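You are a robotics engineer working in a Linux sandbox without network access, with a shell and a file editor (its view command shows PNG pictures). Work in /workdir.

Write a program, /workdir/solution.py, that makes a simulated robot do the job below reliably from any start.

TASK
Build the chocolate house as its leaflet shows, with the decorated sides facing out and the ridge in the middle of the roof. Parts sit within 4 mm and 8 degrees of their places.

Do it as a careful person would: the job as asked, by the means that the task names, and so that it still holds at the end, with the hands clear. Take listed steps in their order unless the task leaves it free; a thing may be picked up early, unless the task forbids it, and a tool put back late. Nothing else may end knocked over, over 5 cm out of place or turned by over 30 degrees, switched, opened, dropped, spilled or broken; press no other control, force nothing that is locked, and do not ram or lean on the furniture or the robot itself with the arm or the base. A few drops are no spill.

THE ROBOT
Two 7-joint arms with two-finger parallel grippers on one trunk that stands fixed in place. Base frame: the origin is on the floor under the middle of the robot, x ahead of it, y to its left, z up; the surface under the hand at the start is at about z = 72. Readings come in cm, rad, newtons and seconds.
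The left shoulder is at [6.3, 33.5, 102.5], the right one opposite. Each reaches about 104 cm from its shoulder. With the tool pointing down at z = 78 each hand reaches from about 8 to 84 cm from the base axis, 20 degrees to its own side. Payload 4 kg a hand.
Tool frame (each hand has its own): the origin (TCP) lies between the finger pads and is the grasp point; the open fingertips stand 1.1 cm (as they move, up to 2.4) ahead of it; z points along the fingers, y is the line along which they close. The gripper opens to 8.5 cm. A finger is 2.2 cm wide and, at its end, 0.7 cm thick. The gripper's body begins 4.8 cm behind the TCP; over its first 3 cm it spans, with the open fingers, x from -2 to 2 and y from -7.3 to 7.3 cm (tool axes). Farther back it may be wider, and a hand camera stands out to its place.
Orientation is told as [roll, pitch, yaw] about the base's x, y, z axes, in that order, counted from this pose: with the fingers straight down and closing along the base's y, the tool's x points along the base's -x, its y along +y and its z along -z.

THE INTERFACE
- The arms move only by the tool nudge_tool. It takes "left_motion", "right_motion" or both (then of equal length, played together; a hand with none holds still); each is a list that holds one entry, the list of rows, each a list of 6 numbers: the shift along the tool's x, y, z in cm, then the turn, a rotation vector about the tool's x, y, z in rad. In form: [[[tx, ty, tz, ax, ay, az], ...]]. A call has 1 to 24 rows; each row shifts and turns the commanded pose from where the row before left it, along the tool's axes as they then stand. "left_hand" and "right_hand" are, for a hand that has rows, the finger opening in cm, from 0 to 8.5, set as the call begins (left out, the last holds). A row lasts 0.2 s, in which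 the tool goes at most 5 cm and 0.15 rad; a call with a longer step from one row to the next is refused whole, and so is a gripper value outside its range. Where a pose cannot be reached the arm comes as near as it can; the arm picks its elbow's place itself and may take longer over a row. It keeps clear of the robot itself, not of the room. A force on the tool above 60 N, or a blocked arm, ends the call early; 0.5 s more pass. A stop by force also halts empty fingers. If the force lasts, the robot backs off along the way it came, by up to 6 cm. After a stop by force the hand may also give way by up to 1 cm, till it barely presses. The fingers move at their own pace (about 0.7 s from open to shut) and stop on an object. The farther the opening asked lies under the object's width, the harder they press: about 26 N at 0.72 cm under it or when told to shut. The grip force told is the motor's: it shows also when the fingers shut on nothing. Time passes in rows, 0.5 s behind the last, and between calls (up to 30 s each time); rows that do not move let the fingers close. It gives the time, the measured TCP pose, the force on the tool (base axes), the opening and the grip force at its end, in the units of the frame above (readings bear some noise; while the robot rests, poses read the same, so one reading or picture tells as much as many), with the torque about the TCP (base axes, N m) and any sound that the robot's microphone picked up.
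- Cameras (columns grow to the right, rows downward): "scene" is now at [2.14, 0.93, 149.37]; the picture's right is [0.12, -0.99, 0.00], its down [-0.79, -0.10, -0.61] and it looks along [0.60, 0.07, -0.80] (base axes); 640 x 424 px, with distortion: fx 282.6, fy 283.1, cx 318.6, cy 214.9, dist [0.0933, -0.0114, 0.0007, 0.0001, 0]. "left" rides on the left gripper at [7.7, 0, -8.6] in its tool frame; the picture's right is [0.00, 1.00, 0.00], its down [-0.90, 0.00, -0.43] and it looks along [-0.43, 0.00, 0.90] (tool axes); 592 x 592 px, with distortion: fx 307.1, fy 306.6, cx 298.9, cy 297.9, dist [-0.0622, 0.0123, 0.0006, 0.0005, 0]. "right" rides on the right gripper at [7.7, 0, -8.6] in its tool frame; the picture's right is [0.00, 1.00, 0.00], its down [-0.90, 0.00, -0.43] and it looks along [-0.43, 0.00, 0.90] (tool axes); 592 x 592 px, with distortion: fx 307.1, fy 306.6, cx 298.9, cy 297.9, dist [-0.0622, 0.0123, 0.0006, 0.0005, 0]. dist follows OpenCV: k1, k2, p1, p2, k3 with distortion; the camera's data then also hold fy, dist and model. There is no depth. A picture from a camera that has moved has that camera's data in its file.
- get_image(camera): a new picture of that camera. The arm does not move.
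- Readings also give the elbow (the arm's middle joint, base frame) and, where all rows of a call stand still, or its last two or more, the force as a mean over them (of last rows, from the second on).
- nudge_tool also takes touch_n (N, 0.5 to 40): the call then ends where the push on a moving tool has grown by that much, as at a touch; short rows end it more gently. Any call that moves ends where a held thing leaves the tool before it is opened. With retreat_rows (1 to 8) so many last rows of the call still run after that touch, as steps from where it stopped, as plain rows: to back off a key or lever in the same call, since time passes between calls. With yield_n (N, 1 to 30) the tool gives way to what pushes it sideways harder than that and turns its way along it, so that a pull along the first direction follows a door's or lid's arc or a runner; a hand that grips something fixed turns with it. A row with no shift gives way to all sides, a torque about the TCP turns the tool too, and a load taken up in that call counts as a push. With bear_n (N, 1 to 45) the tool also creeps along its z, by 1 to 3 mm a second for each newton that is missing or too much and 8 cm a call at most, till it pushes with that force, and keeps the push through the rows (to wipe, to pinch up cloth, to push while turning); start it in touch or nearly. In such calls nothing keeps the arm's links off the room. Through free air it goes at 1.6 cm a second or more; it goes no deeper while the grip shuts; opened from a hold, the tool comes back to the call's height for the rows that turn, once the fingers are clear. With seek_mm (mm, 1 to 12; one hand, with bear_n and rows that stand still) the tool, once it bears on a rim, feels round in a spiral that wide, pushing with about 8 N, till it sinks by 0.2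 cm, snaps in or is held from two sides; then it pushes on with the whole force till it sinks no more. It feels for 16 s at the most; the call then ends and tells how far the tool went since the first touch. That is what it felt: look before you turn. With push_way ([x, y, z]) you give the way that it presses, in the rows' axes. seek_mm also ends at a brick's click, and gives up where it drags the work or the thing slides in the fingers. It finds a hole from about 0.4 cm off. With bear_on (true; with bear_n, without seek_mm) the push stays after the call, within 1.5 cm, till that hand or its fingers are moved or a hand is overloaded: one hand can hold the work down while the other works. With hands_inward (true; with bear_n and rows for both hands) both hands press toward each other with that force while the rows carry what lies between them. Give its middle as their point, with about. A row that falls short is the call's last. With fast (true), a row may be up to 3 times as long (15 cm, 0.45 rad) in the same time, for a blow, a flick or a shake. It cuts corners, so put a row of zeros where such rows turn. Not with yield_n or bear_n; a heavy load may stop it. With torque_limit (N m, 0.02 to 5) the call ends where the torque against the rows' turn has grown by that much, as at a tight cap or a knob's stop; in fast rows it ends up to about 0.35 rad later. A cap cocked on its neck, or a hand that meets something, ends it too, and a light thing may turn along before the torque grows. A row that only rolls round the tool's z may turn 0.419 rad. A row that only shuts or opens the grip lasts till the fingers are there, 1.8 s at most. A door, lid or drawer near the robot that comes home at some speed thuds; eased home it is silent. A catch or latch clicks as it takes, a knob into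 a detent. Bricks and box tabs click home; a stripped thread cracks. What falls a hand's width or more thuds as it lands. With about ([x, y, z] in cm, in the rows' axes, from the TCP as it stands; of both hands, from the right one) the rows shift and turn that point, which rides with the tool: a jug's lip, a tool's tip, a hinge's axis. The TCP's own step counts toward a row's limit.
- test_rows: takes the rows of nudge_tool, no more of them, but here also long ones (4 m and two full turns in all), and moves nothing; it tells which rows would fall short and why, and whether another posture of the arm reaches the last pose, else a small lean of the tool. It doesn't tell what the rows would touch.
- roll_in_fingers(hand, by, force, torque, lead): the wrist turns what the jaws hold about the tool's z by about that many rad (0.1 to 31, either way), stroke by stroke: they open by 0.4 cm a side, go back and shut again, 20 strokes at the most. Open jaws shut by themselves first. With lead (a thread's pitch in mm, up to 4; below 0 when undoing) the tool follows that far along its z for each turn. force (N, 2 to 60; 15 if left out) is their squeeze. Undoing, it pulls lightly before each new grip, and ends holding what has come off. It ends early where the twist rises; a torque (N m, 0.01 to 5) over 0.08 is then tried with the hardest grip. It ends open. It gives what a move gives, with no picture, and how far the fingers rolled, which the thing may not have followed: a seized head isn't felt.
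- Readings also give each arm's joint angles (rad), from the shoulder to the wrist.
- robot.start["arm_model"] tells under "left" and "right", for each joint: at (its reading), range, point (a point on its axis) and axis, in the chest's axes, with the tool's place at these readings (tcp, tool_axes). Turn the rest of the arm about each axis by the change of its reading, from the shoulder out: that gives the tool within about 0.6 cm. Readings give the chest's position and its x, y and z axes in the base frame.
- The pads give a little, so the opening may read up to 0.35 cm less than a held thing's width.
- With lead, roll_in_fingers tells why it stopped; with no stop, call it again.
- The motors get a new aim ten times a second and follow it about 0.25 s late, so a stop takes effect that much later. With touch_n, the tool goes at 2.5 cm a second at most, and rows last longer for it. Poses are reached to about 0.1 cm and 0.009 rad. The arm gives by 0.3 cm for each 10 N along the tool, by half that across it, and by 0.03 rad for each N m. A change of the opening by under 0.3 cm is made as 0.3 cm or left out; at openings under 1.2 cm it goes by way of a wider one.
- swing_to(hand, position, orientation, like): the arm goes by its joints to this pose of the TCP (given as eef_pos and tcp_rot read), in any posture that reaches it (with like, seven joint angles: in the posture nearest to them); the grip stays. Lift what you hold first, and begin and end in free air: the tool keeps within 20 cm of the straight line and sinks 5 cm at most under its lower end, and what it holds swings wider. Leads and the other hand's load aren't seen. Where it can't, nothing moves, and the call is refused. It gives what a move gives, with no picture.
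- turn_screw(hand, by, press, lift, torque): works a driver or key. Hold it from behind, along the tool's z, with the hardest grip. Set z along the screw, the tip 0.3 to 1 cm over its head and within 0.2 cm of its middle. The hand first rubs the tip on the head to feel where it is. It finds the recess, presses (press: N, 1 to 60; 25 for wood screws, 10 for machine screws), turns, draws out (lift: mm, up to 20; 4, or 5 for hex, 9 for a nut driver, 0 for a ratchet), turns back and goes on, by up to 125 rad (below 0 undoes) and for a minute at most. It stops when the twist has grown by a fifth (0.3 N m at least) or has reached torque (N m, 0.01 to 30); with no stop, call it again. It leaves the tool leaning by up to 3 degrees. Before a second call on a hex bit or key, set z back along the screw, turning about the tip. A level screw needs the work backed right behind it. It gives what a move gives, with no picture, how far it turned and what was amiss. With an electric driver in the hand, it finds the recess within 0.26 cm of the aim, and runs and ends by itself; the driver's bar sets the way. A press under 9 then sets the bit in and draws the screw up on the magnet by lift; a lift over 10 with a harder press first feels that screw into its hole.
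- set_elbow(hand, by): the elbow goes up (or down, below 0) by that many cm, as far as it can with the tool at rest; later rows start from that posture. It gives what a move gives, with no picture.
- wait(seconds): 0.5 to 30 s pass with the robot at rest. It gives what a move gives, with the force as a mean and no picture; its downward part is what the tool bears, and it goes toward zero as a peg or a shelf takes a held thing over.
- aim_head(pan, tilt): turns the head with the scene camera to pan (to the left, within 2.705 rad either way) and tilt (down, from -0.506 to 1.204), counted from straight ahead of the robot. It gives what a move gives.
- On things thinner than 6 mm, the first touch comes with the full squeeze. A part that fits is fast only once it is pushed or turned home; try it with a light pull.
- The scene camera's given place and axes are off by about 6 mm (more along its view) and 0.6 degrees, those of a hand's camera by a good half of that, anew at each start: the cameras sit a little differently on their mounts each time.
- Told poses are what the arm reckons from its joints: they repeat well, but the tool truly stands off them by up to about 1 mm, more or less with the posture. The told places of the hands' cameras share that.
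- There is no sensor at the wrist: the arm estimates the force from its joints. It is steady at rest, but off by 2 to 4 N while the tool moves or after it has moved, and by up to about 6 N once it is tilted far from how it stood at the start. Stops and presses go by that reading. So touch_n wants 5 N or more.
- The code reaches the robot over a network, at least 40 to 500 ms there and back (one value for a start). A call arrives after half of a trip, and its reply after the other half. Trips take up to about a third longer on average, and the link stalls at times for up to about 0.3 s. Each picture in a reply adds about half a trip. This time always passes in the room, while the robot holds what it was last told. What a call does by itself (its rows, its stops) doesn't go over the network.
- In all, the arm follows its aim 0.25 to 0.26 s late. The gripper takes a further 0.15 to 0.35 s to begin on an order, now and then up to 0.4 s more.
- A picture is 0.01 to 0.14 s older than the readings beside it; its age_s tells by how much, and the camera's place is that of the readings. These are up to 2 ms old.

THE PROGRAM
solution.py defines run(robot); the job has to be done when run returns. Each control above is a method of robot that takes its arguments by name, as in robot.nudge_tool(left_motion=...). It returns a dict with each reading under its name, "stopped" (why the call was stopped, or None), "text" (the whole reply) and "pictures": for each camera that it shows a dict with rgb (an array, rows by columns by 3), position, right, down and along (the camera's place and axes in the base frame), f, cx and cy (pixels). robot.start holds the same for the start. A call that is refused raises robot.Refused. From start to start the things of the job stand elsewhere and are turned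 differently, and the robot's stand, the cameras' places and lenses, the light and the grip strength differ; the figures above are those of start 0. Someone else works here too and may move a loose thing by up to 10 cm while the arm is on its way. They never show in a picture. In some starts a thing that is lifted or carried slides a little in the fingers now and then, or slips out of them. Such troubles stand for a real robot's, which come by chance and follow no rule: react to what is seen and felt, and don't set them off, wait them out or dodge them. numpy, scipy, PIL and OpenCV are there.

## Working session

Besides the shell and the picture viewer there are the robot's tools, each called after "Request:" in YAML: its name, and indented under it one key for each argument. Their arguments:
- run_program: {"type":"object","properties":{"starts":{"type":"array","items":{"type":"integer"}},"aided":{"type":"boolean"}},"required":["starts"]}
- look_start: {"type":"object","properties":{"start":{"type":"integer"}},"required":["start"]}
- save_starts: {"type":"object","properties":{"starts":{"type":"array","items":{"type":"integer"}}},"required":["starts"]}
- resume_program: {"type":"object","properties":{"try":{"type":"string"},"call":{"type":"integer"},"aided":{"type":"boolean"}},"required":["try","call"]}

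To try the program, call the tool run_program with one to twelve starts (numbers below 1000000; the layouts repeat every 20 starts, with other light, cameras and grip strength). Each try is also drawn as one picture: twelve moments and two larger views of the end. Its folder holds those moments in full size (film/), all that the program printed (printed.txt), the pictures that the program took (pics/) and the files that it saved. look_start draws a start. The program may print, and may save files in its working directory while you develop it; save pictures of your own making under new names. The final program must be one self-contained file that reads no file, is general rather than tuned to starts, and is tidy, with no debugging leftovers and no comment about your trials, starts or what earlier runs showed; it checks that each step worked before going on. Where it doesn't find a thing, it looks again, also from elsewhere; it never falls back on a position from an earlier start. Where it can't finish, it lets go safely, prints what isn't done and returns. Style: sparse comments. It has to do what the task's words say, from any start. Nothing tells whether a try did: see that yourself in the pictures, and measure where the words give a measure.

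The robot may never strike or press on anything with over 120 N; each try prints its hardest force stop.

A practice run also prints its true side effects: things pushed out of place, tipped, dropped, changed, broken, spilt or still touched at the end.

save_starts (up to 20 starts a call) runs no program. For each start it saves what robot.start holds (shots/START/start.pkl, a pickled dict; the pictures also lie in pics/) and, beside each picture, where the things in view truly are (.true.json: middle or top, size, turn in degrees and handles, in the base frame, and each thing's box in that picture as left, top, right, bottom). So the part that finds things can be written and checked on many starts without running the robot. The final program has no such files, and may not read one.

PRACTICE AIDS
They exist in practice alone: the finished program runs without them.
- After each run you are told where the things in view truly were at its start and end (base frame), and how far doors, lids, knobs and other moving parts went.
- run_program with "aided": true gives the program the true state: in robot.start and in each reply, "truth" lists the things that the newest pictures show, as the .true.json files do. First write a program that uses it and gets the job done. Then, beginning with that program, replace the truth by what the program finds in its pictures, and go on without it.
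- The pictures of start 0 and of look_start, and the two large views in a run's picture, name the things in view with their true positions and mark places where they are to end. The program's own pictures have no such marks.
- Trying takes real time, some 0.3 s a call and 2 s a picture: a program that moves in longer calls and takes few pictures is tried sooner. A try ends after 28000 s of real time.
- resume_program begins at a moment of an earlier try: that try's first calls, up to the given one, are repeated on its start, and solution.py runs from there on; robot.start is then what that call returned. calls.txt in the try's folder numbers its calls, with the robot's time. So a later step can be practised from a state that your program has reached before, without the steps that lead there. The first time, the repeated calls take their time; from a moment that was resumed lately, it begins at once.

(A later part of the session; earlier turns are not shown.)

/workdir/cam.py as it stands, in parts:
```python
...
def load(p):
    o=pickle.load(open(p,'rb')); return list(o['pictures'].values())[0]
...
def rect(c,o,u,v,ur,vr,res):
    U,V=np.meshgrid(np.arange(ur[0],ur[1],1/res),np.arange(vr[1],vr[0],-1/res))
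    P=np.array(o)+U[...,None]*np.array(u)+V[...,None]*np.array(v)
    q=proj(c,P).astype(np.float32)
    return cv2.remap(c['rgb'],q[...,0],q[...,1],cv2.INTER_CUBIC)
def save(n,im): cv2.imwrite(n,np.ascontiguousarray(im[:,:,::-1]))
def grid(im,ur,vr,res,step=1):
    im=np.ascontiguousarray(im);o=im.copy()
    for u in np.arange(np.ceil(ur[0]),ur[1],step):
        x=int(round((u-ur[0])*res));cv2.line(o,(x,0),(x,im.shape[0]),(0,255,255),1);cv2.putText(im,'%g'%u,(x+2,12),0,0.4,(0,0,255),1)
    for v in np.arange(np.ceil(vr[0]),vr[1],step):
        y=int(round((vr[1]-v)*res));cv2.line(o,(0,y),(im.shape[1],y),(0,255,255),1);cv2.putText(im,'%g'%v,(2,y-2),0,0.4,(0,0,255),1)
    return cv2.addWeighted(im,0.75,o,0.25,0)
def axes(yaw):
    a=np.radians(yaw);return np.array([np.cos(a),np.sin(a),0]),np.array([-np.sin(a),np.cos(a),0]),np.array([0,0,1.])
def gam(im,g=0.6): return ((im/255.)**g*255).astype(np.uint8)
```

```bash
cd /workdir; cat > ex2.py <<'EOF'
import numpy as np, pickle
from scipy.spatial.transform import Rotation as Rot
np.set_printoptions(precision=2,suppress=True,linewidth=200)
DOWN=np.diag([-1.,1.,-1.])
def pose(p=(0,0,0),R=None):
    T=np.eye(4);T[:3,3]=p
    if R is not None:T[:3,:3]=R
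    return T
def ori(yaw,pitch=0,roll=0): return Rot.from_euler('xyz',[roll,pitch,yaw],degrees=True).as_matrix()@DOWN
def flat(x,y,z,yaw): return pose((x,y,z),Rot.from_euler('z',yaw,degrees=True).as_matrix())
inv=np.linalg.inv
class Chain:
    def __init__(s,m,chest):
        s.q0=np.array(m['at']);s.lim=np.array(m['range']);s.pt=np.array(m['point'])+chest;s.ax=np.array(m['axis']);s.ax/=np.linalg.norm(s.ax,axis=1)[:,None]
        s.p=np.array(m['tcp'])+chest;s.R=Rot.from_matrix(np.array(m['tool_axes']).T).as_matrix()
    def fk(s,q):
        n=len(q);R=np.tile(np.eye(3),(n,1,1));t=np.zeros((n,3));P=[];A=[]
        for j in range(7):
            P.append(R@s.pt[j]+t);A.append(R@s.ax[j])
            R=R@Rot.from_rotvec((q[:,j]-s.q0[j])[:,None]*s.ax[j]).as_matrix();t=P[-1]-R@s.pt[j]
        return R@s.p+t,R@s.R,np.stack(P,1),np.stack(A,1)
    def ik(s,T):
        seeds=np.array([[0,.6,a,1.4,0,1.1,b] for a in (0,) for b in (-2,0,2)])
        q=seeds.copy();mid=np.array([0,.6,0,1.4,0,.9,0]);w=np.array([.2,.1,1,.1,.2,.3,.05])
        for it in range(80):
            p,R,P,A=s.fk(q);e=np.c_[(T[:3,3]-p)/30,Rot.from_matrix(T[:3,:3]@R.transpose(0,2,1)).as_rotvec()]
            J=np.concatenate([np.cross(A,p[:,None]-P)/30,A],2).transpose(0,2,1)
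            Ji=J.transpose(0,2,1)@inv(J@J.transpose(0,2,1)+2e-3*np.eye(6))
            g=-w*(q-mid)+2*np.maximum(0,s.lim[:,0]+.45-q)-2*np.maximum(0,q-s.lim[:,1]+.45)
            g=g*(0.4 if it<65 else 0)
            dq=g+(Ji@(e-(J@g[...,None])[...,0])[...,None])[...,0]
            dq*=np.minimum(1,.4/(abs(dq).max(1)+1e-9))[:,None]
            q=np.clip(q+dq,s.lim[:,0],s.lim[:,1])
        m=np.minimum(q-s.lim[:,0],s.lim[:,1]-q).min(1).clip(0,.5)-20*np.linalg.norm(e,axis=1)-.02*(w*(q-mid)**2).sum(1)
        return q[m.argmax()],m.max()
class Arm:
    def __init__(s,robot,h):
        s.r=robot;s.h=h;s.upd(robot.start);s.k=Chain(robot.start['arm_model'][h],np.array(robot.start['chest position']))
    def upd(s,o):
        s.T=pose(o[s.h+'_eef_pos'],Rot.from_euler('xyz',o[s.h+'_tcp_rot']).as_matrix()@DOWN);s.o=o
    def rep(s,tag,T):
        o=s.o;print(tag,s.h[0],o['time'],T[:3,3],'err',s.T[:3,3]-T[:3,3],np.degrees(Rot.from_matrix(s.T[:3,:3]@T[:3,:3].T).as_rotvec()),o['stopped'],np.array(o[s.h+'_joint angles']),'w',o[s.h+'_width'],o[s.h+'_grip_force'],o[s.h+'_ft_force'])
    def swing(s,T):
        q,m=s.k.ik(T);print('ik',q,round(m,2))
        try:o=s.r.swing_to(hand=s.h,position=T[:3,3].tolist(),orientation=Rot.from_matrix(T[:3,:3]@DOWN).as_euler('xyz').tolist(),like=q.tolist())
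        except s.r.Refused as e: print('refused',e);return s.line(T)
        s.upd(o);s.rep('swing',T)
    def line(s,T,grip=None,step=3,rest=1,**kw):
        D=inv(s.T)@T;rv=Rot.from_matrix(D[:3,:3]).as_rotvec()
        n=int(max(1,np.ceil(np.linalg.norm(D[:3,3])/step),np.ceil(np.linalg.norm(rv)/0.13)))
        rows=[list(Rot.from_rotvec(-rv*i/n).apply(D[:3,3]/n))+list(rv/n) for i in range(n)]+[[0]*6]*rest
        for k in range(0,len(rows),24):
            a={s.h+'_motion':[np.array(rows[k:k+24],float).tolist()]}
            if grip is not None:a[s.h+'_hand']=grip
            o=s.r.nudge_tool(**a,**kw)
        s.upd(o);s.rep('line',T);return o
    def grip(s,w):
        o=s.r.nudge_tool(**{s.h+'_motion':[[[0]*6]*4],s.h+'_hand':w});T=s.T;s.upd(o);s.rep('grip',T)
    def snap(s,n):
        o=dict(s.r.get_image(camera=s.h));o['state']={k:v for k,v in s.o.items() if k!='pictures'};pickle.dump(o,open(n+'.pkl','wb'));return o
def up(T,h): return pose((0,0,h))@T
def viewpose(tgt,d,R): return pose(np.array(tgt)-R@(np.array([7.7,0,-8.6])+d*np.array([-0.15,0,0.99])),R)
EOF
cat ex2.py - > solution.py <<'EOF'
def run(robot):
    L=Arm(robot,'left');R=Arm(robot,'right')
    tr=robot.start['truth']
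    def thing(n,k=0):
        t=sorted([t for t in tr if t['name']=='chocolate '+n],key=lambda t:t['centre'][0])[k];return flat(*t['centre'][:2],73.6,t['yaw'])
    def show(A,B,T,G,opn,name,mid):
        P=T@G
        A.swing(up(P,18));A.line(up(P,5),grip=opn);A.line(P,step=1);A.line(P);A.snap(name+'_open');A.grip(0);A.line(up(P,1.5),step=.5);A.line(up(P,20))
        side=1 if A is R else -1
        Q=flat(45,-side*8,96,180 if A is R else 0)
        A.swing(Q@G);A.snap(name+'_own')
        B.snap(name+'_far')
        V=viewpose(Q[:3,3]+[0,0,mid],15,ori(-90*side,-62))
        B.swing(up(pose((0,side*10,0))@V,0));B.line(V);B.snap(name+'_face')
        for a in (45,45):
            Q=Q@flat(0,0,0,a*(1 if name in('wall','gable') else 1));
        A.swing(Q@G);B.snap(name+'_side')
        pickle.dump((A.T,G),open(name+'_pose.pkl','wb'))
        B.line(pose((0,side*12,0))@V)
        A.swing(up(P,20));A.line(up(P,1.5));A.line(up(P,1.0));A.line(up(P,1.0));o=A.line(P,step=.25,touch_n=6);print(o['text'][:300] if o['stopped'] else '');A.grip(opn);A.line(up(P,18))
    L.swing(pose((40,40,100),ori(-90,-62)))
    show(R,L,thing('wall'),pose((0,0,4.0),ori(0)),2.5,'wall',1)
    show(R,L,thing('gable'),pose((0,0,8.0),ori(0)),2.5,'gable',3)
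    R.swing(pose((40,-40,100),ori(90,-62)))
    show(L,R,thing('roof slab'),pose((0,0,5.3),ori(0)),2.5,'slab',2)
    show(L,R,thing('door'),pose((0,0,3.3),ori(0)),2.5,'door',1)
    show(L,R,thing('fence',1),pose((0,0,2.3),ori(0)),2.5,'fence',1)
    show(L,R,thing('tree',1),pose((0,0,3.6),ori(0)),5,'tree',1)
EOF
```

```text
(no output)
```

Request:
run_program:
  starts: [1]
  aided: true

```text
start 1: the program ran to its end; ended at 311 s after 152 calls; force stops 0; side effects: none; picture: runs/004_start1/film.png
truly, at the start (base frame, cm): chocolate house base middle [49.7, 3.3, 72.8], turned -96.0 degrees; chocolate gable middle [59.3, -20.2, 78.0], turned -90.0 degrees; chocolate gable middle [52.3, -20.2, 78.0], turned -90.0 degrees; chocolate wall middle [45.3, -20.1, 75.6], turned -90.0 degrees; chocolate wall middle [38.3, -20.1, 75.6], turned -90.0 degrees; chocolate door middle [42.1, 24.8, 75.3], turned -104.0 degrees; chocolate tree middle [35.1, 26.2, 76.4], turned -104.0 degrees; chocolate tree middle [33.5, 34.6, 76.4], turned -104.0 degrees; chocolate fence middle [44.1, 32.5, 74.7], turned -104.0 degrees; chocolate fence middle [39.1, 33.8, 74.7], turned -104.0 degrees; chocolate roof slab middle [55.6, 26.3, 76.2], turned -104.0 degrees; chocolate roof slab middle [49.3, 27.9, 76.2], turned -104.0 degrees; chocolate ridge middle [32.5, 4.2, 74.2], turned 4.0 degrees; wall holder middle [48.8, -20.2, 72.8], turned -90.0 degrees; roof holder middle [44.7, 29.1, 72.8], turned -104.0 degrees; chocolate house leaflet middle [77.9, 23.7, 85.3], turned -99.0 degrees
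truly, at the end (base frame, cm): chocolate house base middle [49.7, 3.3, 72.8], turned -96.0 degrees; chocolate gable middle [59.3, -20.2, 78.0], turned -90.0 degrees; chocolate gable middle [52.3, -20.3, 78.0], turned -90.0 degrees; chocolate wall middle [45.3, -20.1, 75.6], turned -90.0 degrees; chocolate wall middle [38.3, -20.1, 75.6], turned -90.0 degrees; chocolate door middle [42.0, 24.8, 75.3], turned -104.0 degrees; chocolate tree middle [35.0, 26.2, 76.4], turned -103.0 degrees; chocolate tree middle [33.4, 34.6, 76.4], turned -105.0 degrees; chocolate fence middle [50.9, 16.8, 72.4], turned 154.0 degrees; chocolate fence middle [39.0, 33.8, 74.7], turned -105.0 degrees; chocolate roof slab middle [55.4, 26.3, 76.2], turned -104.0 degrees; chocolate roof slab middle [49.2, 28.0, 76.2], turned -104.0 degrees; chocolate ridge middle [32.5, 4.2, 74.2], turned 4.0 degrees; roof holder middle [44.6, 29.1, 72.8], turned -104.0 degrees; wall holder middle [48.8, -20.2, 72.8], turned -90.0 degrees; wide stock bag middle [42.0, 61.0, 76.0], turned 86.0 degrees
.23  2.53] 0.49
swing l 284.0 [45.   8.  99.6] err [-0.03  0.    0.  ] [0.17 0.11 0.17] None [ 0.49  0.41 -0.12  1.5   0.05  1.23  2.52] w 3.53 33.0 [0.0, 0.1, -1.0]
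ik [-0.04  0.41 -0.08  1.94 -1.2   1.2  -0.88] 0.49
swing r 285.4 [ 45.    -4.96 104.75] err [-0.02 -0.01  0.01] [-0.12  0.24 -0.05] None [-0.06  0.41 -0.1   1.94 -1.19  1.19 -0.89] w 2.52 0.1 [-2.8, -2.6, -1.9]
line r 287.1 [ 45.     5.04 104.75] err [ 0.32 -0.95 -0.08] [-0.18 -0.14 -0.01] None [ 0.12  0.44 -0.17  1.89 -1.3   1.   -0.96] w 2.59 2.3 [-3.9, -23.8, 1.4]
ik [ 0.51  0.41 -0.08  1.5   0.04  1.23  0.97] 0.5
refused it found no way there; nothing moved
line l 291.4 [45.   8.  99.6] err [-2.02 -0.86 -0.34] [-0.09 -5.   -8.59] None [ 0.77  0.33  0.18  1.64 -0.02  1.1   1.13] w 3.53 33.1 [-38.0, -0.6, -4.5]
line r 293.3 [ 45.    -6.96 104.75] err [-0.34  0.96 -0.03] [ 0.17 -0.29  0.03] None [-0.09  0.4  -0.1   1.95 -1.19  1.21 -0.86] w 2.48 0.2 [-2.8, -1.5, -0.6]
ik [ 0.19  0.07 -0.03  2.04  0.    1.03 -1.55] 0.48
swing l 301.8 [35.1 26.2 97.2] err [0.02 0.05 0.06] [-0.11  0.03  0.01] None [ 0.23  0.07  0.01  2.04 -0.    1.03 -1.55] w 2.81 33.2 [0.7, -0.2, -0.6]
line l 304.0 [35.1 26.2 78.7] err [0.   0.01 0.4 ] [ 0.07  0.28 -0.11] None [ 0.21  0.48 -0.01  2.32  0.02  0.34 -1.57] w 2.81 32.6 [-1.8, 0.7, 14.0]
line l 305.1 [35.1 26.2 78.2] err [0.19 0.12 0.69] [ 0.31 -0.43  0.41] None [ 0.23  0.49  0.    2.32  0.02  0.32 -1.58] w 2.84 32.7 [-0.6, 4.0, 31.0]
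line l 306.1 [35.1 26.2 78.2] err [0.03 0.09 0.53] [ 0.22 -0.06  0.01] None [ 0.22  0.5  -0.01  2.33  0.02  0.32 -1.57] w 2.81 32.5 [-1.7, 8.0, 44.9]
line l 307.1 [35.1 26.2 77.2] err [0.04 0.01 1.4 ] [0.   0.   0.12] stopped in row 2 (left hand): the force on the tool changed by as much as was asked; the commanded pose now lies on the row's line, as far along as the tool got [ 0.22  0.5  -0.01  2.33  0.01  0.32 -1.56] w 2.81 32.6 [-1.1, -0.8, 2.5]
time: 307.1
left_eef_pos: [35.14, 26.21, 78.6]
left_tcp_rot: [0.0, 0.0, -1.813]
left_ft_force: [-1.1, -0.8, 2.5]
left_ft_torque: [0.01, 0.0, 0.1]
left_width: 2.81
left_grip_force: 32.6
left_joint angles: [0.216, 0.499, -0.009, 2.327, 0.01, 0.316, -1.564]
left_elbow: [25.79, 29.2, 139.4]
right_eef_po
grip l 309.4 [35.14 26.21 78.6 ] err [0. 0. 0.] [-0.03 -0.11 -0.  ] None [ 0.22  0.5  -0.01  2.33  0.01  0.31 -1.57] w 5.0 0.0 [0.5, -0.6, -0.4]
line l 311.4 [35.1 26.2 95.2] err [-0.01  0.07  0.  ] [-0.15 -0.14  0.18] None [ 0.22  0.1   0.    2.09 -0.    0.95 -1.55] w 5.0 0.0 [0.9, -0.6, -1.6]
```

```bash
cd /workdir; head -48 runs/004_start1/printed.txt | cut -c1-215; python3 -c "
from cam import *
ims=[[cv2.resize(gam(load(f'runs/004_start1/{i}_{j}.pkl')['rgb'][::-1,::-1],.7),None,fx=.55,fy=.55,interpolation=cv2.INTER_AREA) for i in ['wall','gable','slab','door','fence','tree']] for j in ['open','own','far','face','side']]
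save('v/a.png',np.vstack([np.hstack(r) for r in ims]))
"
```

```text
ik [-0.83  0.65 -0.06  1.68 -0.66  1.69 -0.57] 0.34
swing l 9.6 [ 40.  40. 100.] err [-0.02  0.    0.  ] [ 0.06 -0.11 -0.1 ] None [-0.82  0.65 -0.04  1.68 -0.66  1.7  -0.56] w 8.51 0.0 [1.4, 0.8, -3.7]
ik [ 0.32  0.2  -0.07  1.94  0.02  0.99  1.17] 0.5
swing r 14.2 [ 38.3 -20.1  95.6] err [ 0.03  0.01 -0.03] [-0.11  0.   -0.18] None [ 0.3   0.21 -0.09  1.94  0.03  0.99  1.16] w 8.51 0.1 [1.7, 0.3, -2.4]
line r 16.0 [ 38.3 -20.1  82.6] err [-0.06  0.03 -0.02] [-0.11 -0.23  0.28] None [ 0.32  0.45 -0.09  2.14  0.08  0.55  1.12] w 2.56 0.0 [0.7, -0.1, -0.9]
line r 17.9 [ 38.3 -20.1  77.6] err [-0.04 -0.01  0.05] [ 0.11  0.11 -0.18] None [ 0.32  0.58 -0.07  2.18  0.09  0.39  1.1 ] w 2.56 0.0 [0.8, -1.1, -0.6]
line r 18.9 [ 38.3 -20.1  77.6] err [0.05 0.01 0.03] [ 0.11  0.11 -0.18] None [ 0.32  0.58 -0.07  2.17  0.09  0.39  1.1 ] w 2.56 0.1 [0.9, -1.0, -0.7]
grip r 21.2 [ 38.35 -20.09  77.63] err [0.   0.   0.01] [ 0.06 -0.    0.  ] None [ 0.32  0.58 -0.07  2.18  0.09  0.39  1.1 ] w 0.59 31.4 [1.0, -1.1, -0.7]
line r 22.6 [ 38.3 -20.1  79.1] err [-0.01  0.02 -0.06] [0.17 0.06 0.39] None [ 0.31  0.55 -0.08  2.17  0.09  0.43  1.11] w 0.59 31.1 [0.5, -1.2, -1.7]
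line r 24.9 [ 38.3 -20.1  97.6] err [-0.06  0.06  0.05] [-0.23 -0.17 -0.13] None [ 0.31  0.18 -0.09  1.9   0.02  1.06  1.16] w 0.59 31.1 [-1.0, -0.7, -1.7]
ik [ 0.53  0.41 -0.06  1.49  0.02  1.24 -0.59] 0.5
swing r 30.8 [ 45.  -8. 100.] err [ 0.01 -0.01  0.02] [ 0.11 -0.   -0.09] None [ 0.54  0.41 -0.04  1.5   0.02  1.24 -0.58] w 0.59 31.2 [-1.9, -0.5, -0.4]
ik [-0.04  0.41 -0.08  1.94 -1.2   1.2  -0.88] 0.49
swing l 34.0 [ 45.     4.96 104.75] err [-0.02  0.02 -0.01] [ 0.01 -0.   -0.01] None [-0.05  0.41 -0.08  1.94 -1.2   1.2  -0.88] w 8.51 0.0 [1.2, 1.0, -2.6]
line l 35.7 [ 45.    -5.04 104.75] err [ 0.02 -0.05  0.08] [-0.11 -0.05  0.03] None [ 0.14  0.44 -0.17  1.89 -1.32  0.99 -0.96] w 8.51 0.0 [1.6, 1.0, -4.0]
ik [ 0.51  0.41 -0.08  1.49  0.04  1.24  0.97] 0.5
refused it found no way there; nothing moved
line r 39.5 [ 45.  -8. 100.] err [ 1.09 -0.25  0.44] [ 0.67  2.56 -4.18] None [ 0.29  0.47 -0.37  1.41  0.13  1.31  0.83] w 0.59 31.2 [20.0, 3.1, 5.9]
line l 41.6 [ 45.     6.96 104.75] err [ 0.04  0.07 -0.03] [-0.11 -0.    0.1 ] None [-0.09  0.41 -0.07  1.94 -1.17  1.24 -0.86] w 8.51 0.2 [3.2, 1.5, -4.3]
ik [ 0.32  0.18 -0.07  1.9   0.01  1.06  1.18] 0.5
swing r 43.5 [ 38.3 -20.1  97.6] err [-0.01 -0.04 -0.01] [ 0.   -0.23  0.1 ] None [ 0.3   0.18 -0.09  1.91  0.02  1.06  1.18] w 0.59 31.5 [-0.7, -1.4, -0.5]
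line r 45.8 [ 38.3 -20.1  79.1] err [-0.05  0.09  0.03] [-0.11 -0.    0.1 ] None [ 0.33  0.54 -0.07  2.17  0.09  0.43  1.1 ] w 0.59 31.5 [-0.2, 0.4, -0.3]
line r 46.8 [ 38.3 -20.1  78.6] err [-0.02 -0.03 -0.05] [-0.11 -0.    0.1 ] None [ 0.33  0.56 -0.07  2.17  0.09  0.42  1.1 ] w 0.59 31.4 [0.0, -0.1, 0.0]
line r 47.9 [ 38.3 -20.1  78.6] err [0.   0.   0.01] [ 0.17  0.11 -0.18] None [ 0.32  0.56 -0.07  2.17  0.09  0.42  1.1 ] w 0.59 31.0 [-0.7, 0.2, -0.3]
line r 49.7 [ 38.3 -20.1  77.6] err [0.04 0.04 0.03] [ 0.17  0.11 -0.3 ] None [ 0.32  0.58 -0.07  2.17  0.09  0.39  1.1 ] w 0.59 31.4 [-0.2, -0.2, -0.4]

grip r 51.5 [ 38.34 -20.06  77.63] err [0.01 0.   0.  ] [0. 0. 0.] None [ 0.32  0.58 -0.07  2.17  0.09  0.39  1.1 ] w 2.48 0.0 [-0.3, -0.3, -0.8]
line r 53.6 [ 38.3 -20.1  95.6] err [-0.06  0.    0.  ] [-0.29  0.06  0.27] None [ 0.3   0.21 -0.1   1.94  0.03  1.    1.17] w 2.48 0.1 [-0.3, -0.9, -2.6]
ik [ 0.23  0.45 -0.05  1.44  0.02  1.25  1.28] 0.5
swing r 55.7 [ 52.3 -20.2  99.6] err [ 0.    0.01 -0.03] [-0.29  0.17  0.22] None [ 0.22  0.45 -0.07  1.44  0.04  1.26  1.27] w 2.48 0.2 [-0.7, 0.0, -0.9]
line r 57.6 [ 52.3 -20.2  86.6] err [0.01 0.08 0.02] [ 0.11 -0.   -0.13] None [ 0.22  0.6  -0.08  1.65  0.05  0.89  1.25] w 2.48 0.1 [-0.6, -0.6, -1.0]
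line r 59.6 [ 52.3 -20.2  81.6] err [-0.01 -0.01 -0.01] [ 0.11 -0.   -0.13] None [ 0.23  0.68 -0.05  1.7   0.04  0.76  1.26] w 2.48 0.0 [-0.9, -0.5, 0.2]
line r 60.7 [ 52.3 -20.2  81.6] err [0.09 0.05 0.02] [ 0.11 -0.   -0.13] None [ 0.23  0.68 -0.05  1.7   0.04  0.76  1.26] w 2.48 0.1 [-1.4, -1.1, -0.7]
grip r 62.9 [ 52.39 -20.15  81.62] err [-0.01  0.   -0.01] [0. 0. 0.] None [ 0.23  0.68 -0.05  1.7   0.04  0.76  1.26] w 0.59 31.7 [-1.7, -1.1, -0.6]
line r 64.4 [ 52.3 -20.2  83.1] err [-0.04  0.02  0.01] [ 0.11 -0.   -0.13] None [ 0.23  0.65 -0.06  1.69  0.04  0.8   1.26] w 0.59 31.2 [-1.2, -1.9, -3.5]
line r 66.6 [ 52.3 -20.2 101.6] err [-0.05 -0.01  0.03] [-0.29 -0.29  0.39] None [ 0.21  0.43 -0.09  1.4   0.04  1.31  1.27] w 0.59 31.4 [0.7, -0.9, -1.9]
ik [ 0.53  0.38 -0.06  1.4   0.02  1.36 -0.59] 0.5
swing r 72.8 [ 45.  -8. 104.] err [0.01 0.02 0.  ] [-0.11 -0.11 -0.09] None [ 0.54  0.38 -0.05  1.4   0.02  1.36 -0.59] w 0.59 31.8 [1.5, 0.8, -2.1]
ik [-0.04  0.37 -0.07  1.91 -1.18  1.22 -0.94] 0.49
swing l 74.4 [ 45.     4.96 106.75] err [-0.03 -0.01  0.02] [ 0.01 -0.   -0.01] None [-0.05  0.37 -0.09  1.91 -1.18  1.22 -0.94] w 8.51 0.1 [2.1, 2.1, -3.5]
line l 76.0 [ 45.    -5.04 106.75] err [ 0.03 -0.02 -0.05] [-0.11  0.   -0.01] None [ 0.14  0.41 -0.17  1.86 -1.29  1.01 -1.02] w 8.51 0.1 [0.4, 2.0, -2.8]
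ik [ 0.51  0.38 -0.08  1.4   0.03  1.36  0.98] 0.5
refused it found no way there; nothing moved
line r 79.9 [ 45.  -8. 104.] err [ 0.75 -0.38 -0.04] [ 0.07  2.58 -3.22] None [ 0.31  0.45 -0.36  1.34  0.13  1.42  0.85] w 0.59 30.8 [15.5, 0.3, -1.5]
line l 81.9 [ 45.     6.96 106.75] err [-0.02  0.07  0.03] [-0.11 -0.    0.1 ] None [-0.09  0.37 -0.07  1.91 -1.15  1.26 -0.92] w 8.51 0.1 [2.9, 0.9, -3.7]
ik [ 0.23  0.44 -0.05  1.4   0.02  1.31  1.28] 0.5
swing r 84.0 [ 52.3 -20.2 101.6] err [-0.02 -0.04 -0.06] [-0.23 -0.11  0.1 ] None [ 0.23  0.43 -0.05  1.4   0.03  1.31  1.28] w 0.59 31.8 [-0.7, 1.8, -0.6]
line r 86.2 [ 52.3 -20.2  83.1] err [-0.03  0.1   0.05] [0.17 0.23 0.1 ] None [ 0.24  0.65 -0.04  1.69  0.03  0.81  1.28] w 0.59 31.7 [-1.2, -2.0, -1.1]
```

View /workdir/v/a.png

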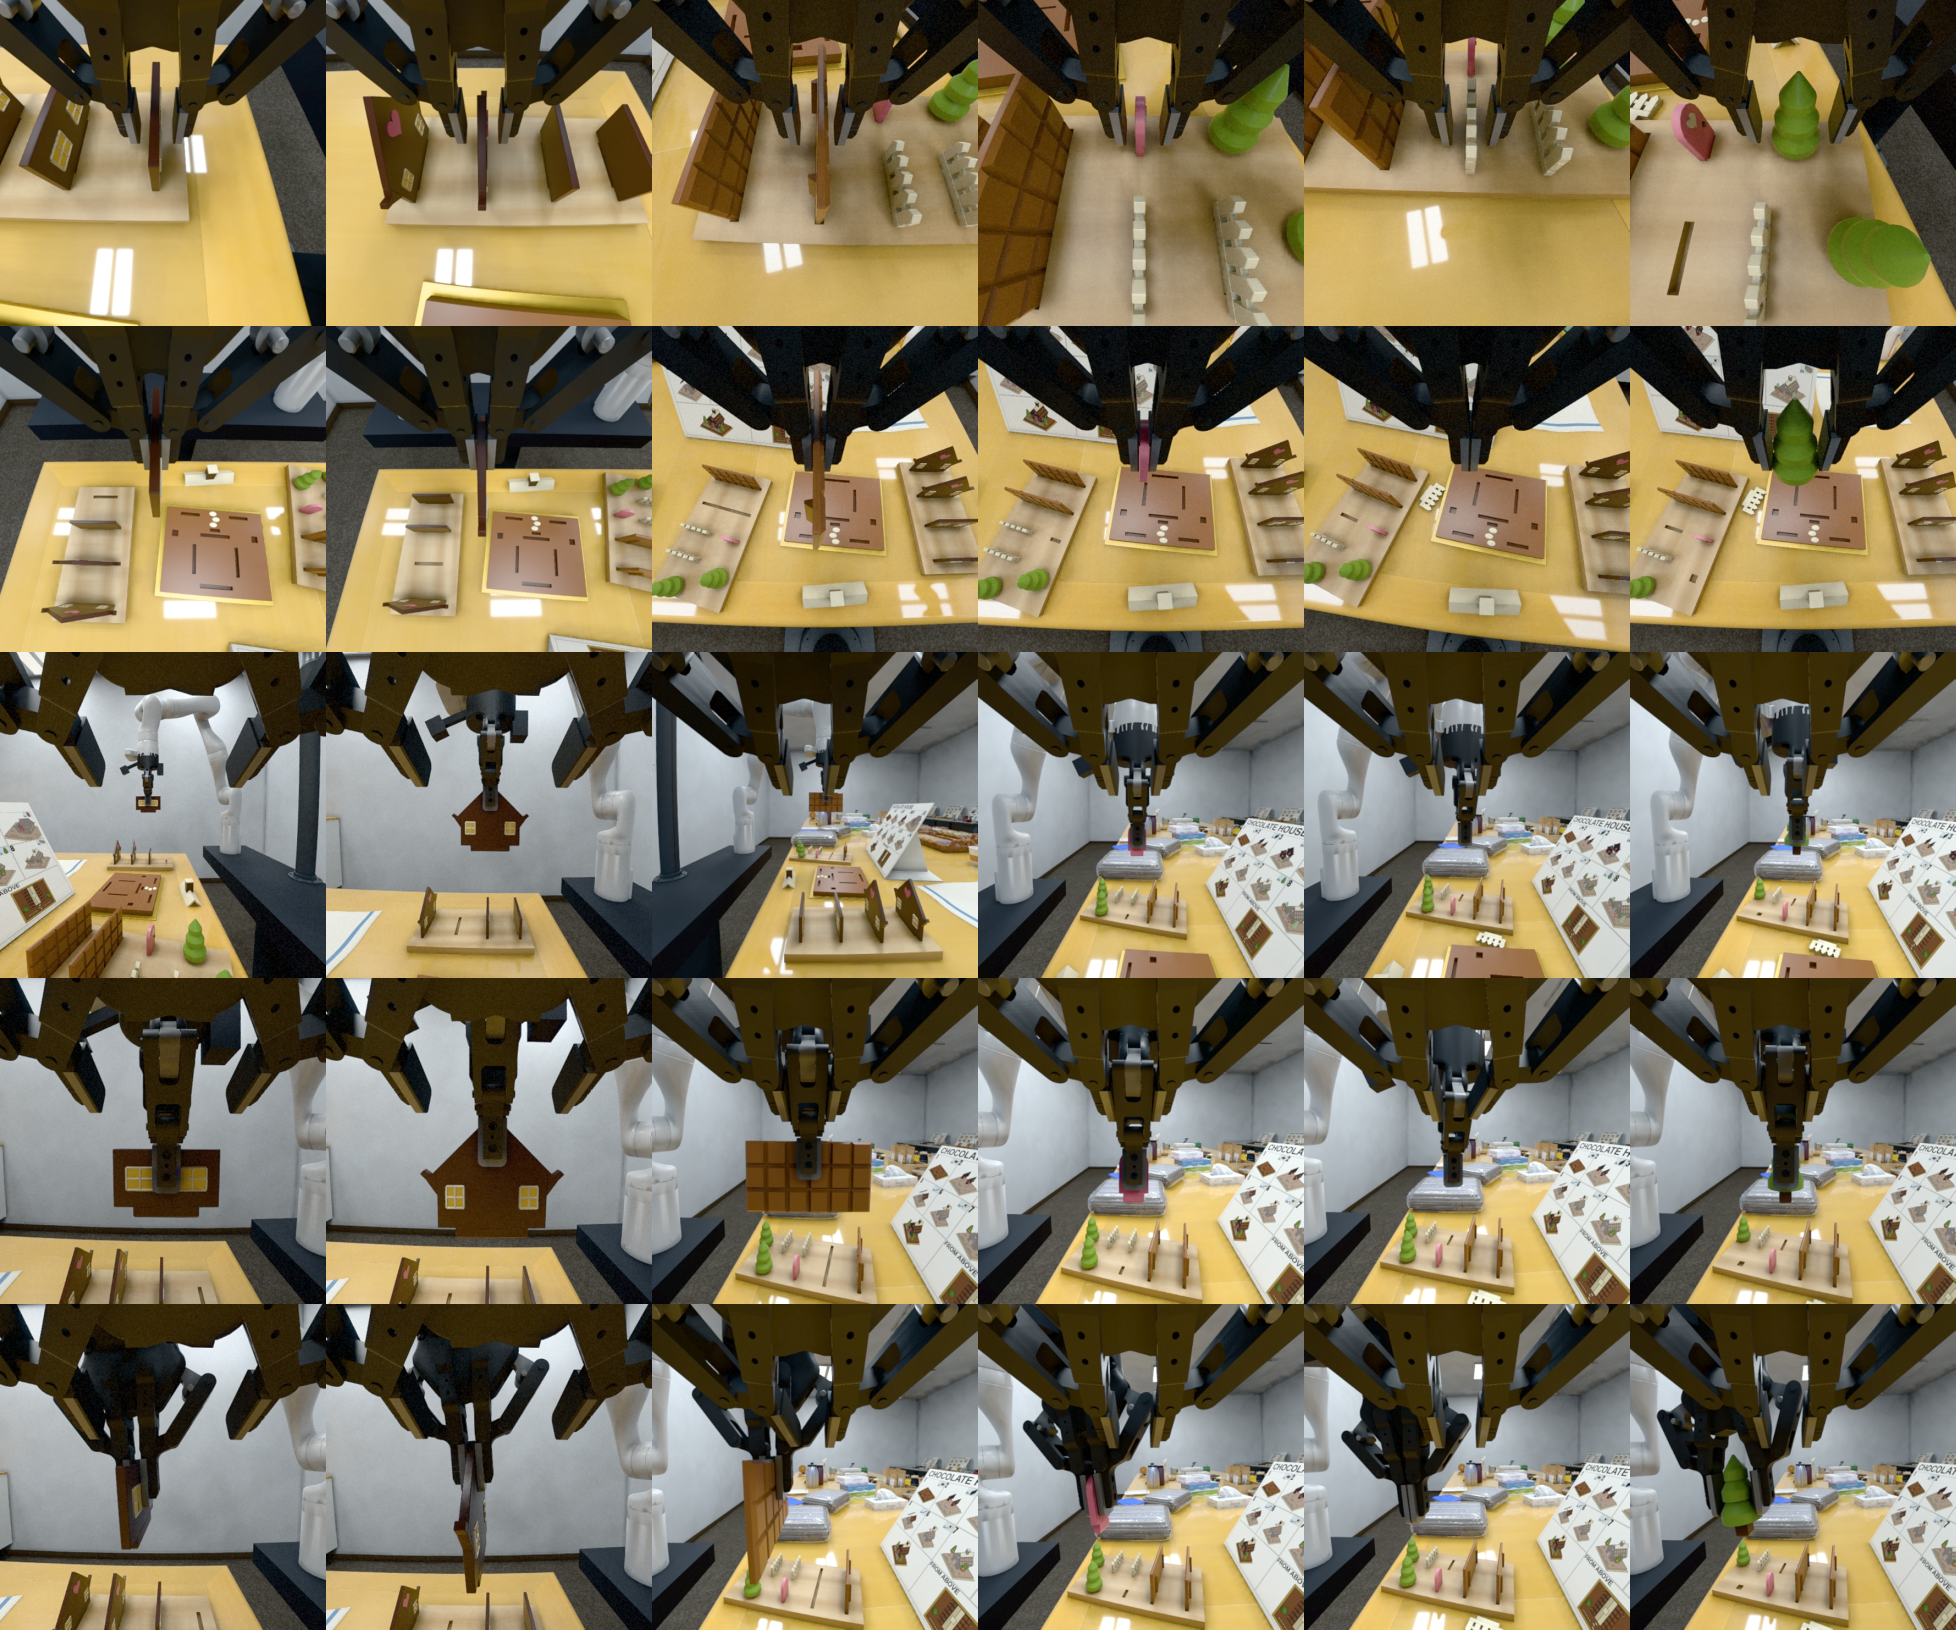

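```bash
cd /workdir; grep -n "^grip\|^swing\|^line\|^time\|sound\|thud" runs/004_start1/printed.txt | sed -n 58,100p | cut -c1-260 | sed 's/\[ *-\?[0-9.]* *-\?[0-9.]* *-\?[0-9.]* *-\?[0-9.]* *-\?[0-9.]* *-\?[0-9.]* *-\?[0-9.]* *\]//'; python3 -c "
import pickle
o=pickle.load(open('runs/004_start1/fence_own.pkl','rb'));print(o['state']['text']);print(o['state'].keys());print([t for t in o['truth'] if 'fence' in t['name']])
from cam import *
ims=[]
for n in ['wall','gable','slab','door']:
    c=load(f'runs/004_start1/{n}_face.pkl');o=pickle.load(open(f'runs/004_start1/{n}_face.pkl','rb'))
    yaw=180 if n in('wall','gable') else 0
    y=-8 if yaw else 8
    X,Y,Z=axes(yaw)
    ims.append(grid(gam(rect(c,np.array([45,y,96])-0.3*Y,X,Z,(-7,7),(-2,11),60),.5),(-7,7),(-2,11),60))
save('v/a.png',np.vstack([np.hstack(ims[:2]),np.hstack(ims[2:4])]))
"
```

```text
80:time: 152.0
90:grip l 153.8  err [-0.02  0.11 -0.02] [0.28 0.64 0.52] None [ 0.13  0.63  0.02  1.87 -0.02  0.65 -1.43] w 2.48 0.0 [1.1, -1.3, -0.9]
91:line l 156.0  err [-0.09 -0.07  0.02] [ 0.08 -0.14 -0.11] None [ 0.15  0.37  0.04  1.66 -0.02  1.11 -1.43] w 2.48 0.1 [0.6, -0.7, -0.4]
93:swing l 157.5  err [-0.06 -0.07 -0.01] [ 0.08 -0.14 -0.11] None [ 0.24  0.26  0.02  1.9  -0.01  0.98 -1.54] w 2.48 0.0 [0.5, -0.9, 0.5]
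94:line l 159.3  err [0.04 0.05 0.01] [ 0.11 -0.03 -0.11] None [ 0.24  0.5   0.03  2.08 -0.02  0.56 -1.52] w 2.48 0.1 [0.5, -0.6, -0.2]
95:line l 161.4  err [ 0.02 -0.03  0.03] [-0.04  0.31  0.29] None [ 0.22  0.62  0.01  2.1  -0.01  0.42 -1.54] w 2.48 0.1 [0.0, -1.1, 0.9]
96:line l 162.4  err [ 0.03 -0.05  0.06] [ 0.07 -0.19 -0.22] None [ 0.23  0.62  0.01  2.11 -0.01  0.41 -1.54] w 2.48 0.1 [0.2, 0.0, 1.2]
97:grip l 164.7  err [ 0.04  0.   -0.12] [-0.03 -0.11 -0.  ] None [ 0.23  0.62  0.01  2.11 -0.01  0.4  -1.54] w 0.59 31.6 [2.0, -0.4, 0.7]
98:line l 166.3  err [-0.09  0.07  0.07] [-0.11  0.03  0.29] None [ 0.22  0.58  0.01  2.1  -0.01  0.46 -1.54] w 0.59 31.5 [0.5, -0.9, -0.4]
99:line l 168.6  err [-0.02  0.    0.01] [ 0.06  0.22 -0.11] None [ 0.24  0.23  0.03  1.85 -0.01  1.06 -1.54] w 0.59 31.2 [0.8, -0.1, -1.1]
101:swing l 181.1  err [ 0.01  0.05 -0.04] [ 0.23 -0.11  0.29] None [ 0.49  0.42 -0.12  1.51  0.06  1.22  2.52] w 0.59 31.2 [0.7, -0.3, -0.5]
103:swing r 182.6  err [ 0.02  0.01 -0.01] [-0.01  0.11  0.1 ] None [-0.05  0.41 -0.09  1.94 -1.2   1.19 -0.88] w 2.52 0.0 [-1.7, -4.9, -0.5]
104:line r 184.2  err [ 0.18 -0.63 -0.05] [-0.18  0.05 -0.12] None [ 0.13  0.44 -0.16  1.89 -1.3   1.   -0.96] w 2.59 1.5 [-4.9, -15.4, -1.4]
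107:line l 188.0  err [-1.9  -0.57 -0.09] [-1.12 -5.14 -9.58] None [ 0.75  0.32  0.17  1.65 -0.03  1.08  1.16] w 0.59 31.6 [-35.3, 3.7, 1.1]
108:line r 189.9  err [-0.19  0.58  0.  ] [-0.01  0.05 -0.  ] None [-0.08  0.4  -0.08  1.95 -1.18  1.22 -0.87] w 2.52 0.0 [-1.3, -1.6, -1.5]
110:swing l 198.3  err [0.   0.04 0.06] [-0.11  0.03  0.01] None [ 0.22  0.23  0.    1.85 -0.    1.05 -1.54] w 0.59 31.8 [1.4, -0.4, 0.3]
111:line l 200.6  err [-0.04  0.05 -0.11] [ 0.    0.   -0.11] None [ 0.23  0.59  0.01  2.1  -0.02  0.45 -1.52] w 0.59 31.1 [0.9, -0.6, -0.1]
112:line l 201.6  err [0.03 0.   0.01] [ 0.    0.   -0.11] None [ 0.23  0.59  0.01  2.1  -0.02  0.44 -1.52] w 0.59 31.2 [0.3, 0.1, 0.3]
113:line l 202.7  err [ 0.02 -0.01  0.03] [0.   0.   0.29] None [ 0.23  0.59  0.02  2.1  -0.02  0.44 -1.53] w 0.59 31.3 [0.0, -0.2, 0.6]
114:line l 204.5  err [ 0.06 -0.01 -0.03] [ 0.    0.   -0.22] None [ 0.23  0.62  0.01  2.11 -0.02  0.41 -1.52] w 0.59 31.8 [0.8, -0.5, 0.4]
116:grip l 206.4  err [0. 0. 0.] [0. 0. 0.] None [ 0.23  0.62  0.01  2.11 -0.02  0.41 -1.52] w 2.48 0.0 [0.8, -0.5, 0.5]
117:line l 208.6  err [-0.06 -0.01  0.12] [-0.11  0.03 -0.11] None [ 0.23  0.26  0.01  1.89 -0.    0.99 -1.54] w 2.48 0.0 [1.1, 0.3, -0.5]
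119:swing l 210.1  err [0.   0.03 0.02] [-0.19  0.17  0.01] None [ 0.06  0.29  0.06  1.88 -0.02  0.97 -1.31] w 2.48 0.1 [0.7, 0.3, 0.5]
120:line l 212.0  err [ 0.    0.03 -0.03] [ 0.14 -0.15 -0.11] None [ 0.04  0.54  0.04  2.05 -0.03  0.55 -1.31] w 2.48 0.0 [1.6, -0.3, -0.8]
121:line l 213.8  err [0.07 0.01 0.22] [ 0.25 -0.18 -0.22] None [ 0.04  0.65  0.03  2.08 -0.04  0.41 -1.3 ] w 2.48 0.0 [0.9, -0.3, 3.1]
122:line l 214.8  err [0.08 0.   0.21] [ 0.11 -0.03  0.29] None [ 0.04  0.65  0.03  2.08 -0.04  0.41 -1.3 ] w 2.48 0.6 [0.0, 0.3, 7.8]
123:grip l 217.5  err [-0.06  0.    0.06] [-0.42 -0.02  0.  ] None [ 0.02  0.65  0.02  2.08 -0.05  0.41 -1.29] w 0.59 31.6 [-0.1, 1.4, 9.9]
124:line l 219.0  err [-0.09 -0.05 -0.44] [0.17 0.2  0.29] None [ 0.04  0.63  0.04  2.08 -0.04  0.44 -1.3 ] w 0.59 32.1 [1.4, -0.1, -1.1]
125:line l 221.2  err [-0.01  0.    0.06] [ 0.04  0.17 -0.11] None [ 0.04  0.27  0.04  1.84 -0.01  1.04 -1.32] w 0.59 31.4 [1.3, -0.7, -0.1]
127:swing l 232.3  err [ 0.14  0.56 -0.03] [ 0.13 -0.22  6.02] stopped (left hand): the held thing left the tool; the commanded pose is now the measured one [ 0.48  0.42 -0.12  1.54  0.06  1.19  2.43] w 0.0 26.5 [0.4, -0.3, -0.1]
129:swing r 233.7  err [-0.02 -0.04  0.04] [-0.01  0.08  0.05] None [-0.06  0.41 -0.09  1.94 -1.2   1.19 -0.88] w 2.52 0.0 [-1.8, -4.8, -0.8]
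130:line r 235.4  err [ 1.23 -2.17 -0.16] [-0.58 -0.13 -2.19] None [ 0.1   0.43 -0.15  1.9  -1.31  1.   -0.96] w 3.2 17.0 [0.6, -39.1, -1.4]
133:line l 239.0  err [-1.79 -0.17 -0.42] [-0.54 -4.79 -7.37] None [ 0.75  0.34  0.18  1.67 -0.03  1.06  1.13] w 0.0 26.7 [-34.5, 9.8, -5.4]
134:line r 240.9  err [-0.83  2.16  0.  ] [ 0.51 -0.12  2.16] None [-0.06  0.41 -0.1   1.94 -1.18  1.22 -0.86] w 2.52 0.0 [-0.5, -1.7, -2.8]
136:swing l 248.7  err [-0.02  0.01  0.03] [-0.21 -0.12 -0.34] None [ 0.04  0.27  0.04  1.85 -0.02  1.03 -1.31] w 0.0 26.4 [1.6, -1.7, -0.1]
137:line l 250.9  err [-0.02  0.04 -0.09] [0.35 0.21 0.18] None [ 0.04  0.62  0.04  2.07 -0.04  0.45 -1.3 ] w 0.0 26.6 [1.7, 0.2, 0.1]
138:line l 252.0  err [-0.01  0.03  0.06] [-0.11  0.03  0.18] None [ 0.03  0.63  0.03  2.08 -0.05  0.44 -1.29] w 0.0 26.2 [1.5, -1.5, -0.3]
139:line l 253.0  err [ 0.03 -0.06 -0.04] [-0.11  0.03  0.18] None [ 0.04  0.63  0.03  2.07 -0.05  0.43 -1.29] w 0.0 27.0 [1.4, -1.2, 0.3]
140:line l 254.7  err [0.06 0.05 0.21] [ 0.04 -0.31 -0.28] None [ 0.03  0.65  0.03  2.08 -0.05  0.4  -1.28] w 0.0 26.2 [0.6, -0.4, 4.2]
142:grip l 257.1  err [-0.02  0.    0.02] [ 0.11 -0.03 -0.  ] None [ 0.04  0.65  0.04  2.08 -0.05  0.4  -1.28] w 2.48 0.1 [0.2, -0.6, -0.5]
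143:line l 259.2  err [-0.02 -0.04 -0.2 ] [-0.25 -0.06 -0.22] None [ 0.07  0.29  0.07  1.89 -0.03  0.96 -1.3 ] w 2.48 0.0 [0.7, -0.5, -1.0]
145:swing l 260.8  err [-0.02 -0.06  0.01] [-0.21 -0.13  0.18] None [ 0.23  0.1   0.01  2.09 -0.01  0.95 -1.55] w 2.48 0.1 [1.6, -1.1, -0.8]
146:line l 262.6  err [-0.07  0.11 -0.03] [ 0.03  0.11 -0.28] None [ 0.21  0.39 -0.02  2.29  0.01  0.46 -1.56] w 5.0 0.0 [1.3, -0.4, 0.2]
time: 232.3
left_eef_pos: [45.14, 8.56, 98.27]
left_tcp_rot: [0.002, -0.004, 0.105]
left_ft_force: [0.4, -0.3, -0.1]
left_ft_torque: [0.15, -0.08, -0.05]
left_width: 0.0
left_grip_force: 26.5
left_joint angles: [0.476, 0.421, -0.117, 1.536, 0.056, 1.187, 2.431]
left_elbow: [21.39, 25.59, 140.91]
right_eef_pos: [44.82, -6.36, 104.75]
right_tcp_rot: [0.002, -1.082, 1.569]
right_ft_force: [-1.8, -3.7, -1.6]
right_ft_torque: [0.42, -0.34, -0.48]
right_width: 2.52
right_grip_force: 0.1
right_joint angles: [-0.082, 0.401, -0.084, 1.944, -1.178, 1.22, -0.866]
right_elbow: [22.3, -34.9, 141.22]
chest position: [0.01, -0.02, 102.48]
chest axes: [[1.0, 0.0, 0.0], [0.0, 1.0, 0.0], [0.0, 0.0, 1.0]]
head pan, tilt: [0.325, 1.141]
heard: thud
stopped (left hand): the held thing left the tool; the commanded pose is now the measured one
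dict_keys(['stopped', 'text', 'time', 'left_eef_pos', 'left_tcp_rot', 'left_ft_force', 'left_ft_torque', 'left_width', 'left_grip_force', 'left_joint angles', 'left_elbow', 'right_eef_pos', 'right_tcp_rot', 'right_ft_force', 'right_ft_torque', 'right_width', 'right_grip_force', 'right_joint angles', 'right_elbow', 'chest position', 'chest axes', 'head pan, tilt', 'heard', 'stopped (left hand)', 'truth'])
[{'name': 'chocolate fence', 'centre': [50.9, 16.8, 72.4], 'size': [6.2, 0.6, 3.8], 'yaw': 154.0, 'tilt': 87, 'foot_top_z': [72.0, 72.9]}, {'name': 'chocolate fence', 'centre': [39.0, 33.9, 74.7], 'size': [6.2, 0.6, 3.8], 'yaw': -105.0, 'tilt': 0, 'foot_top_z': [72.8, 76.6]}]
```

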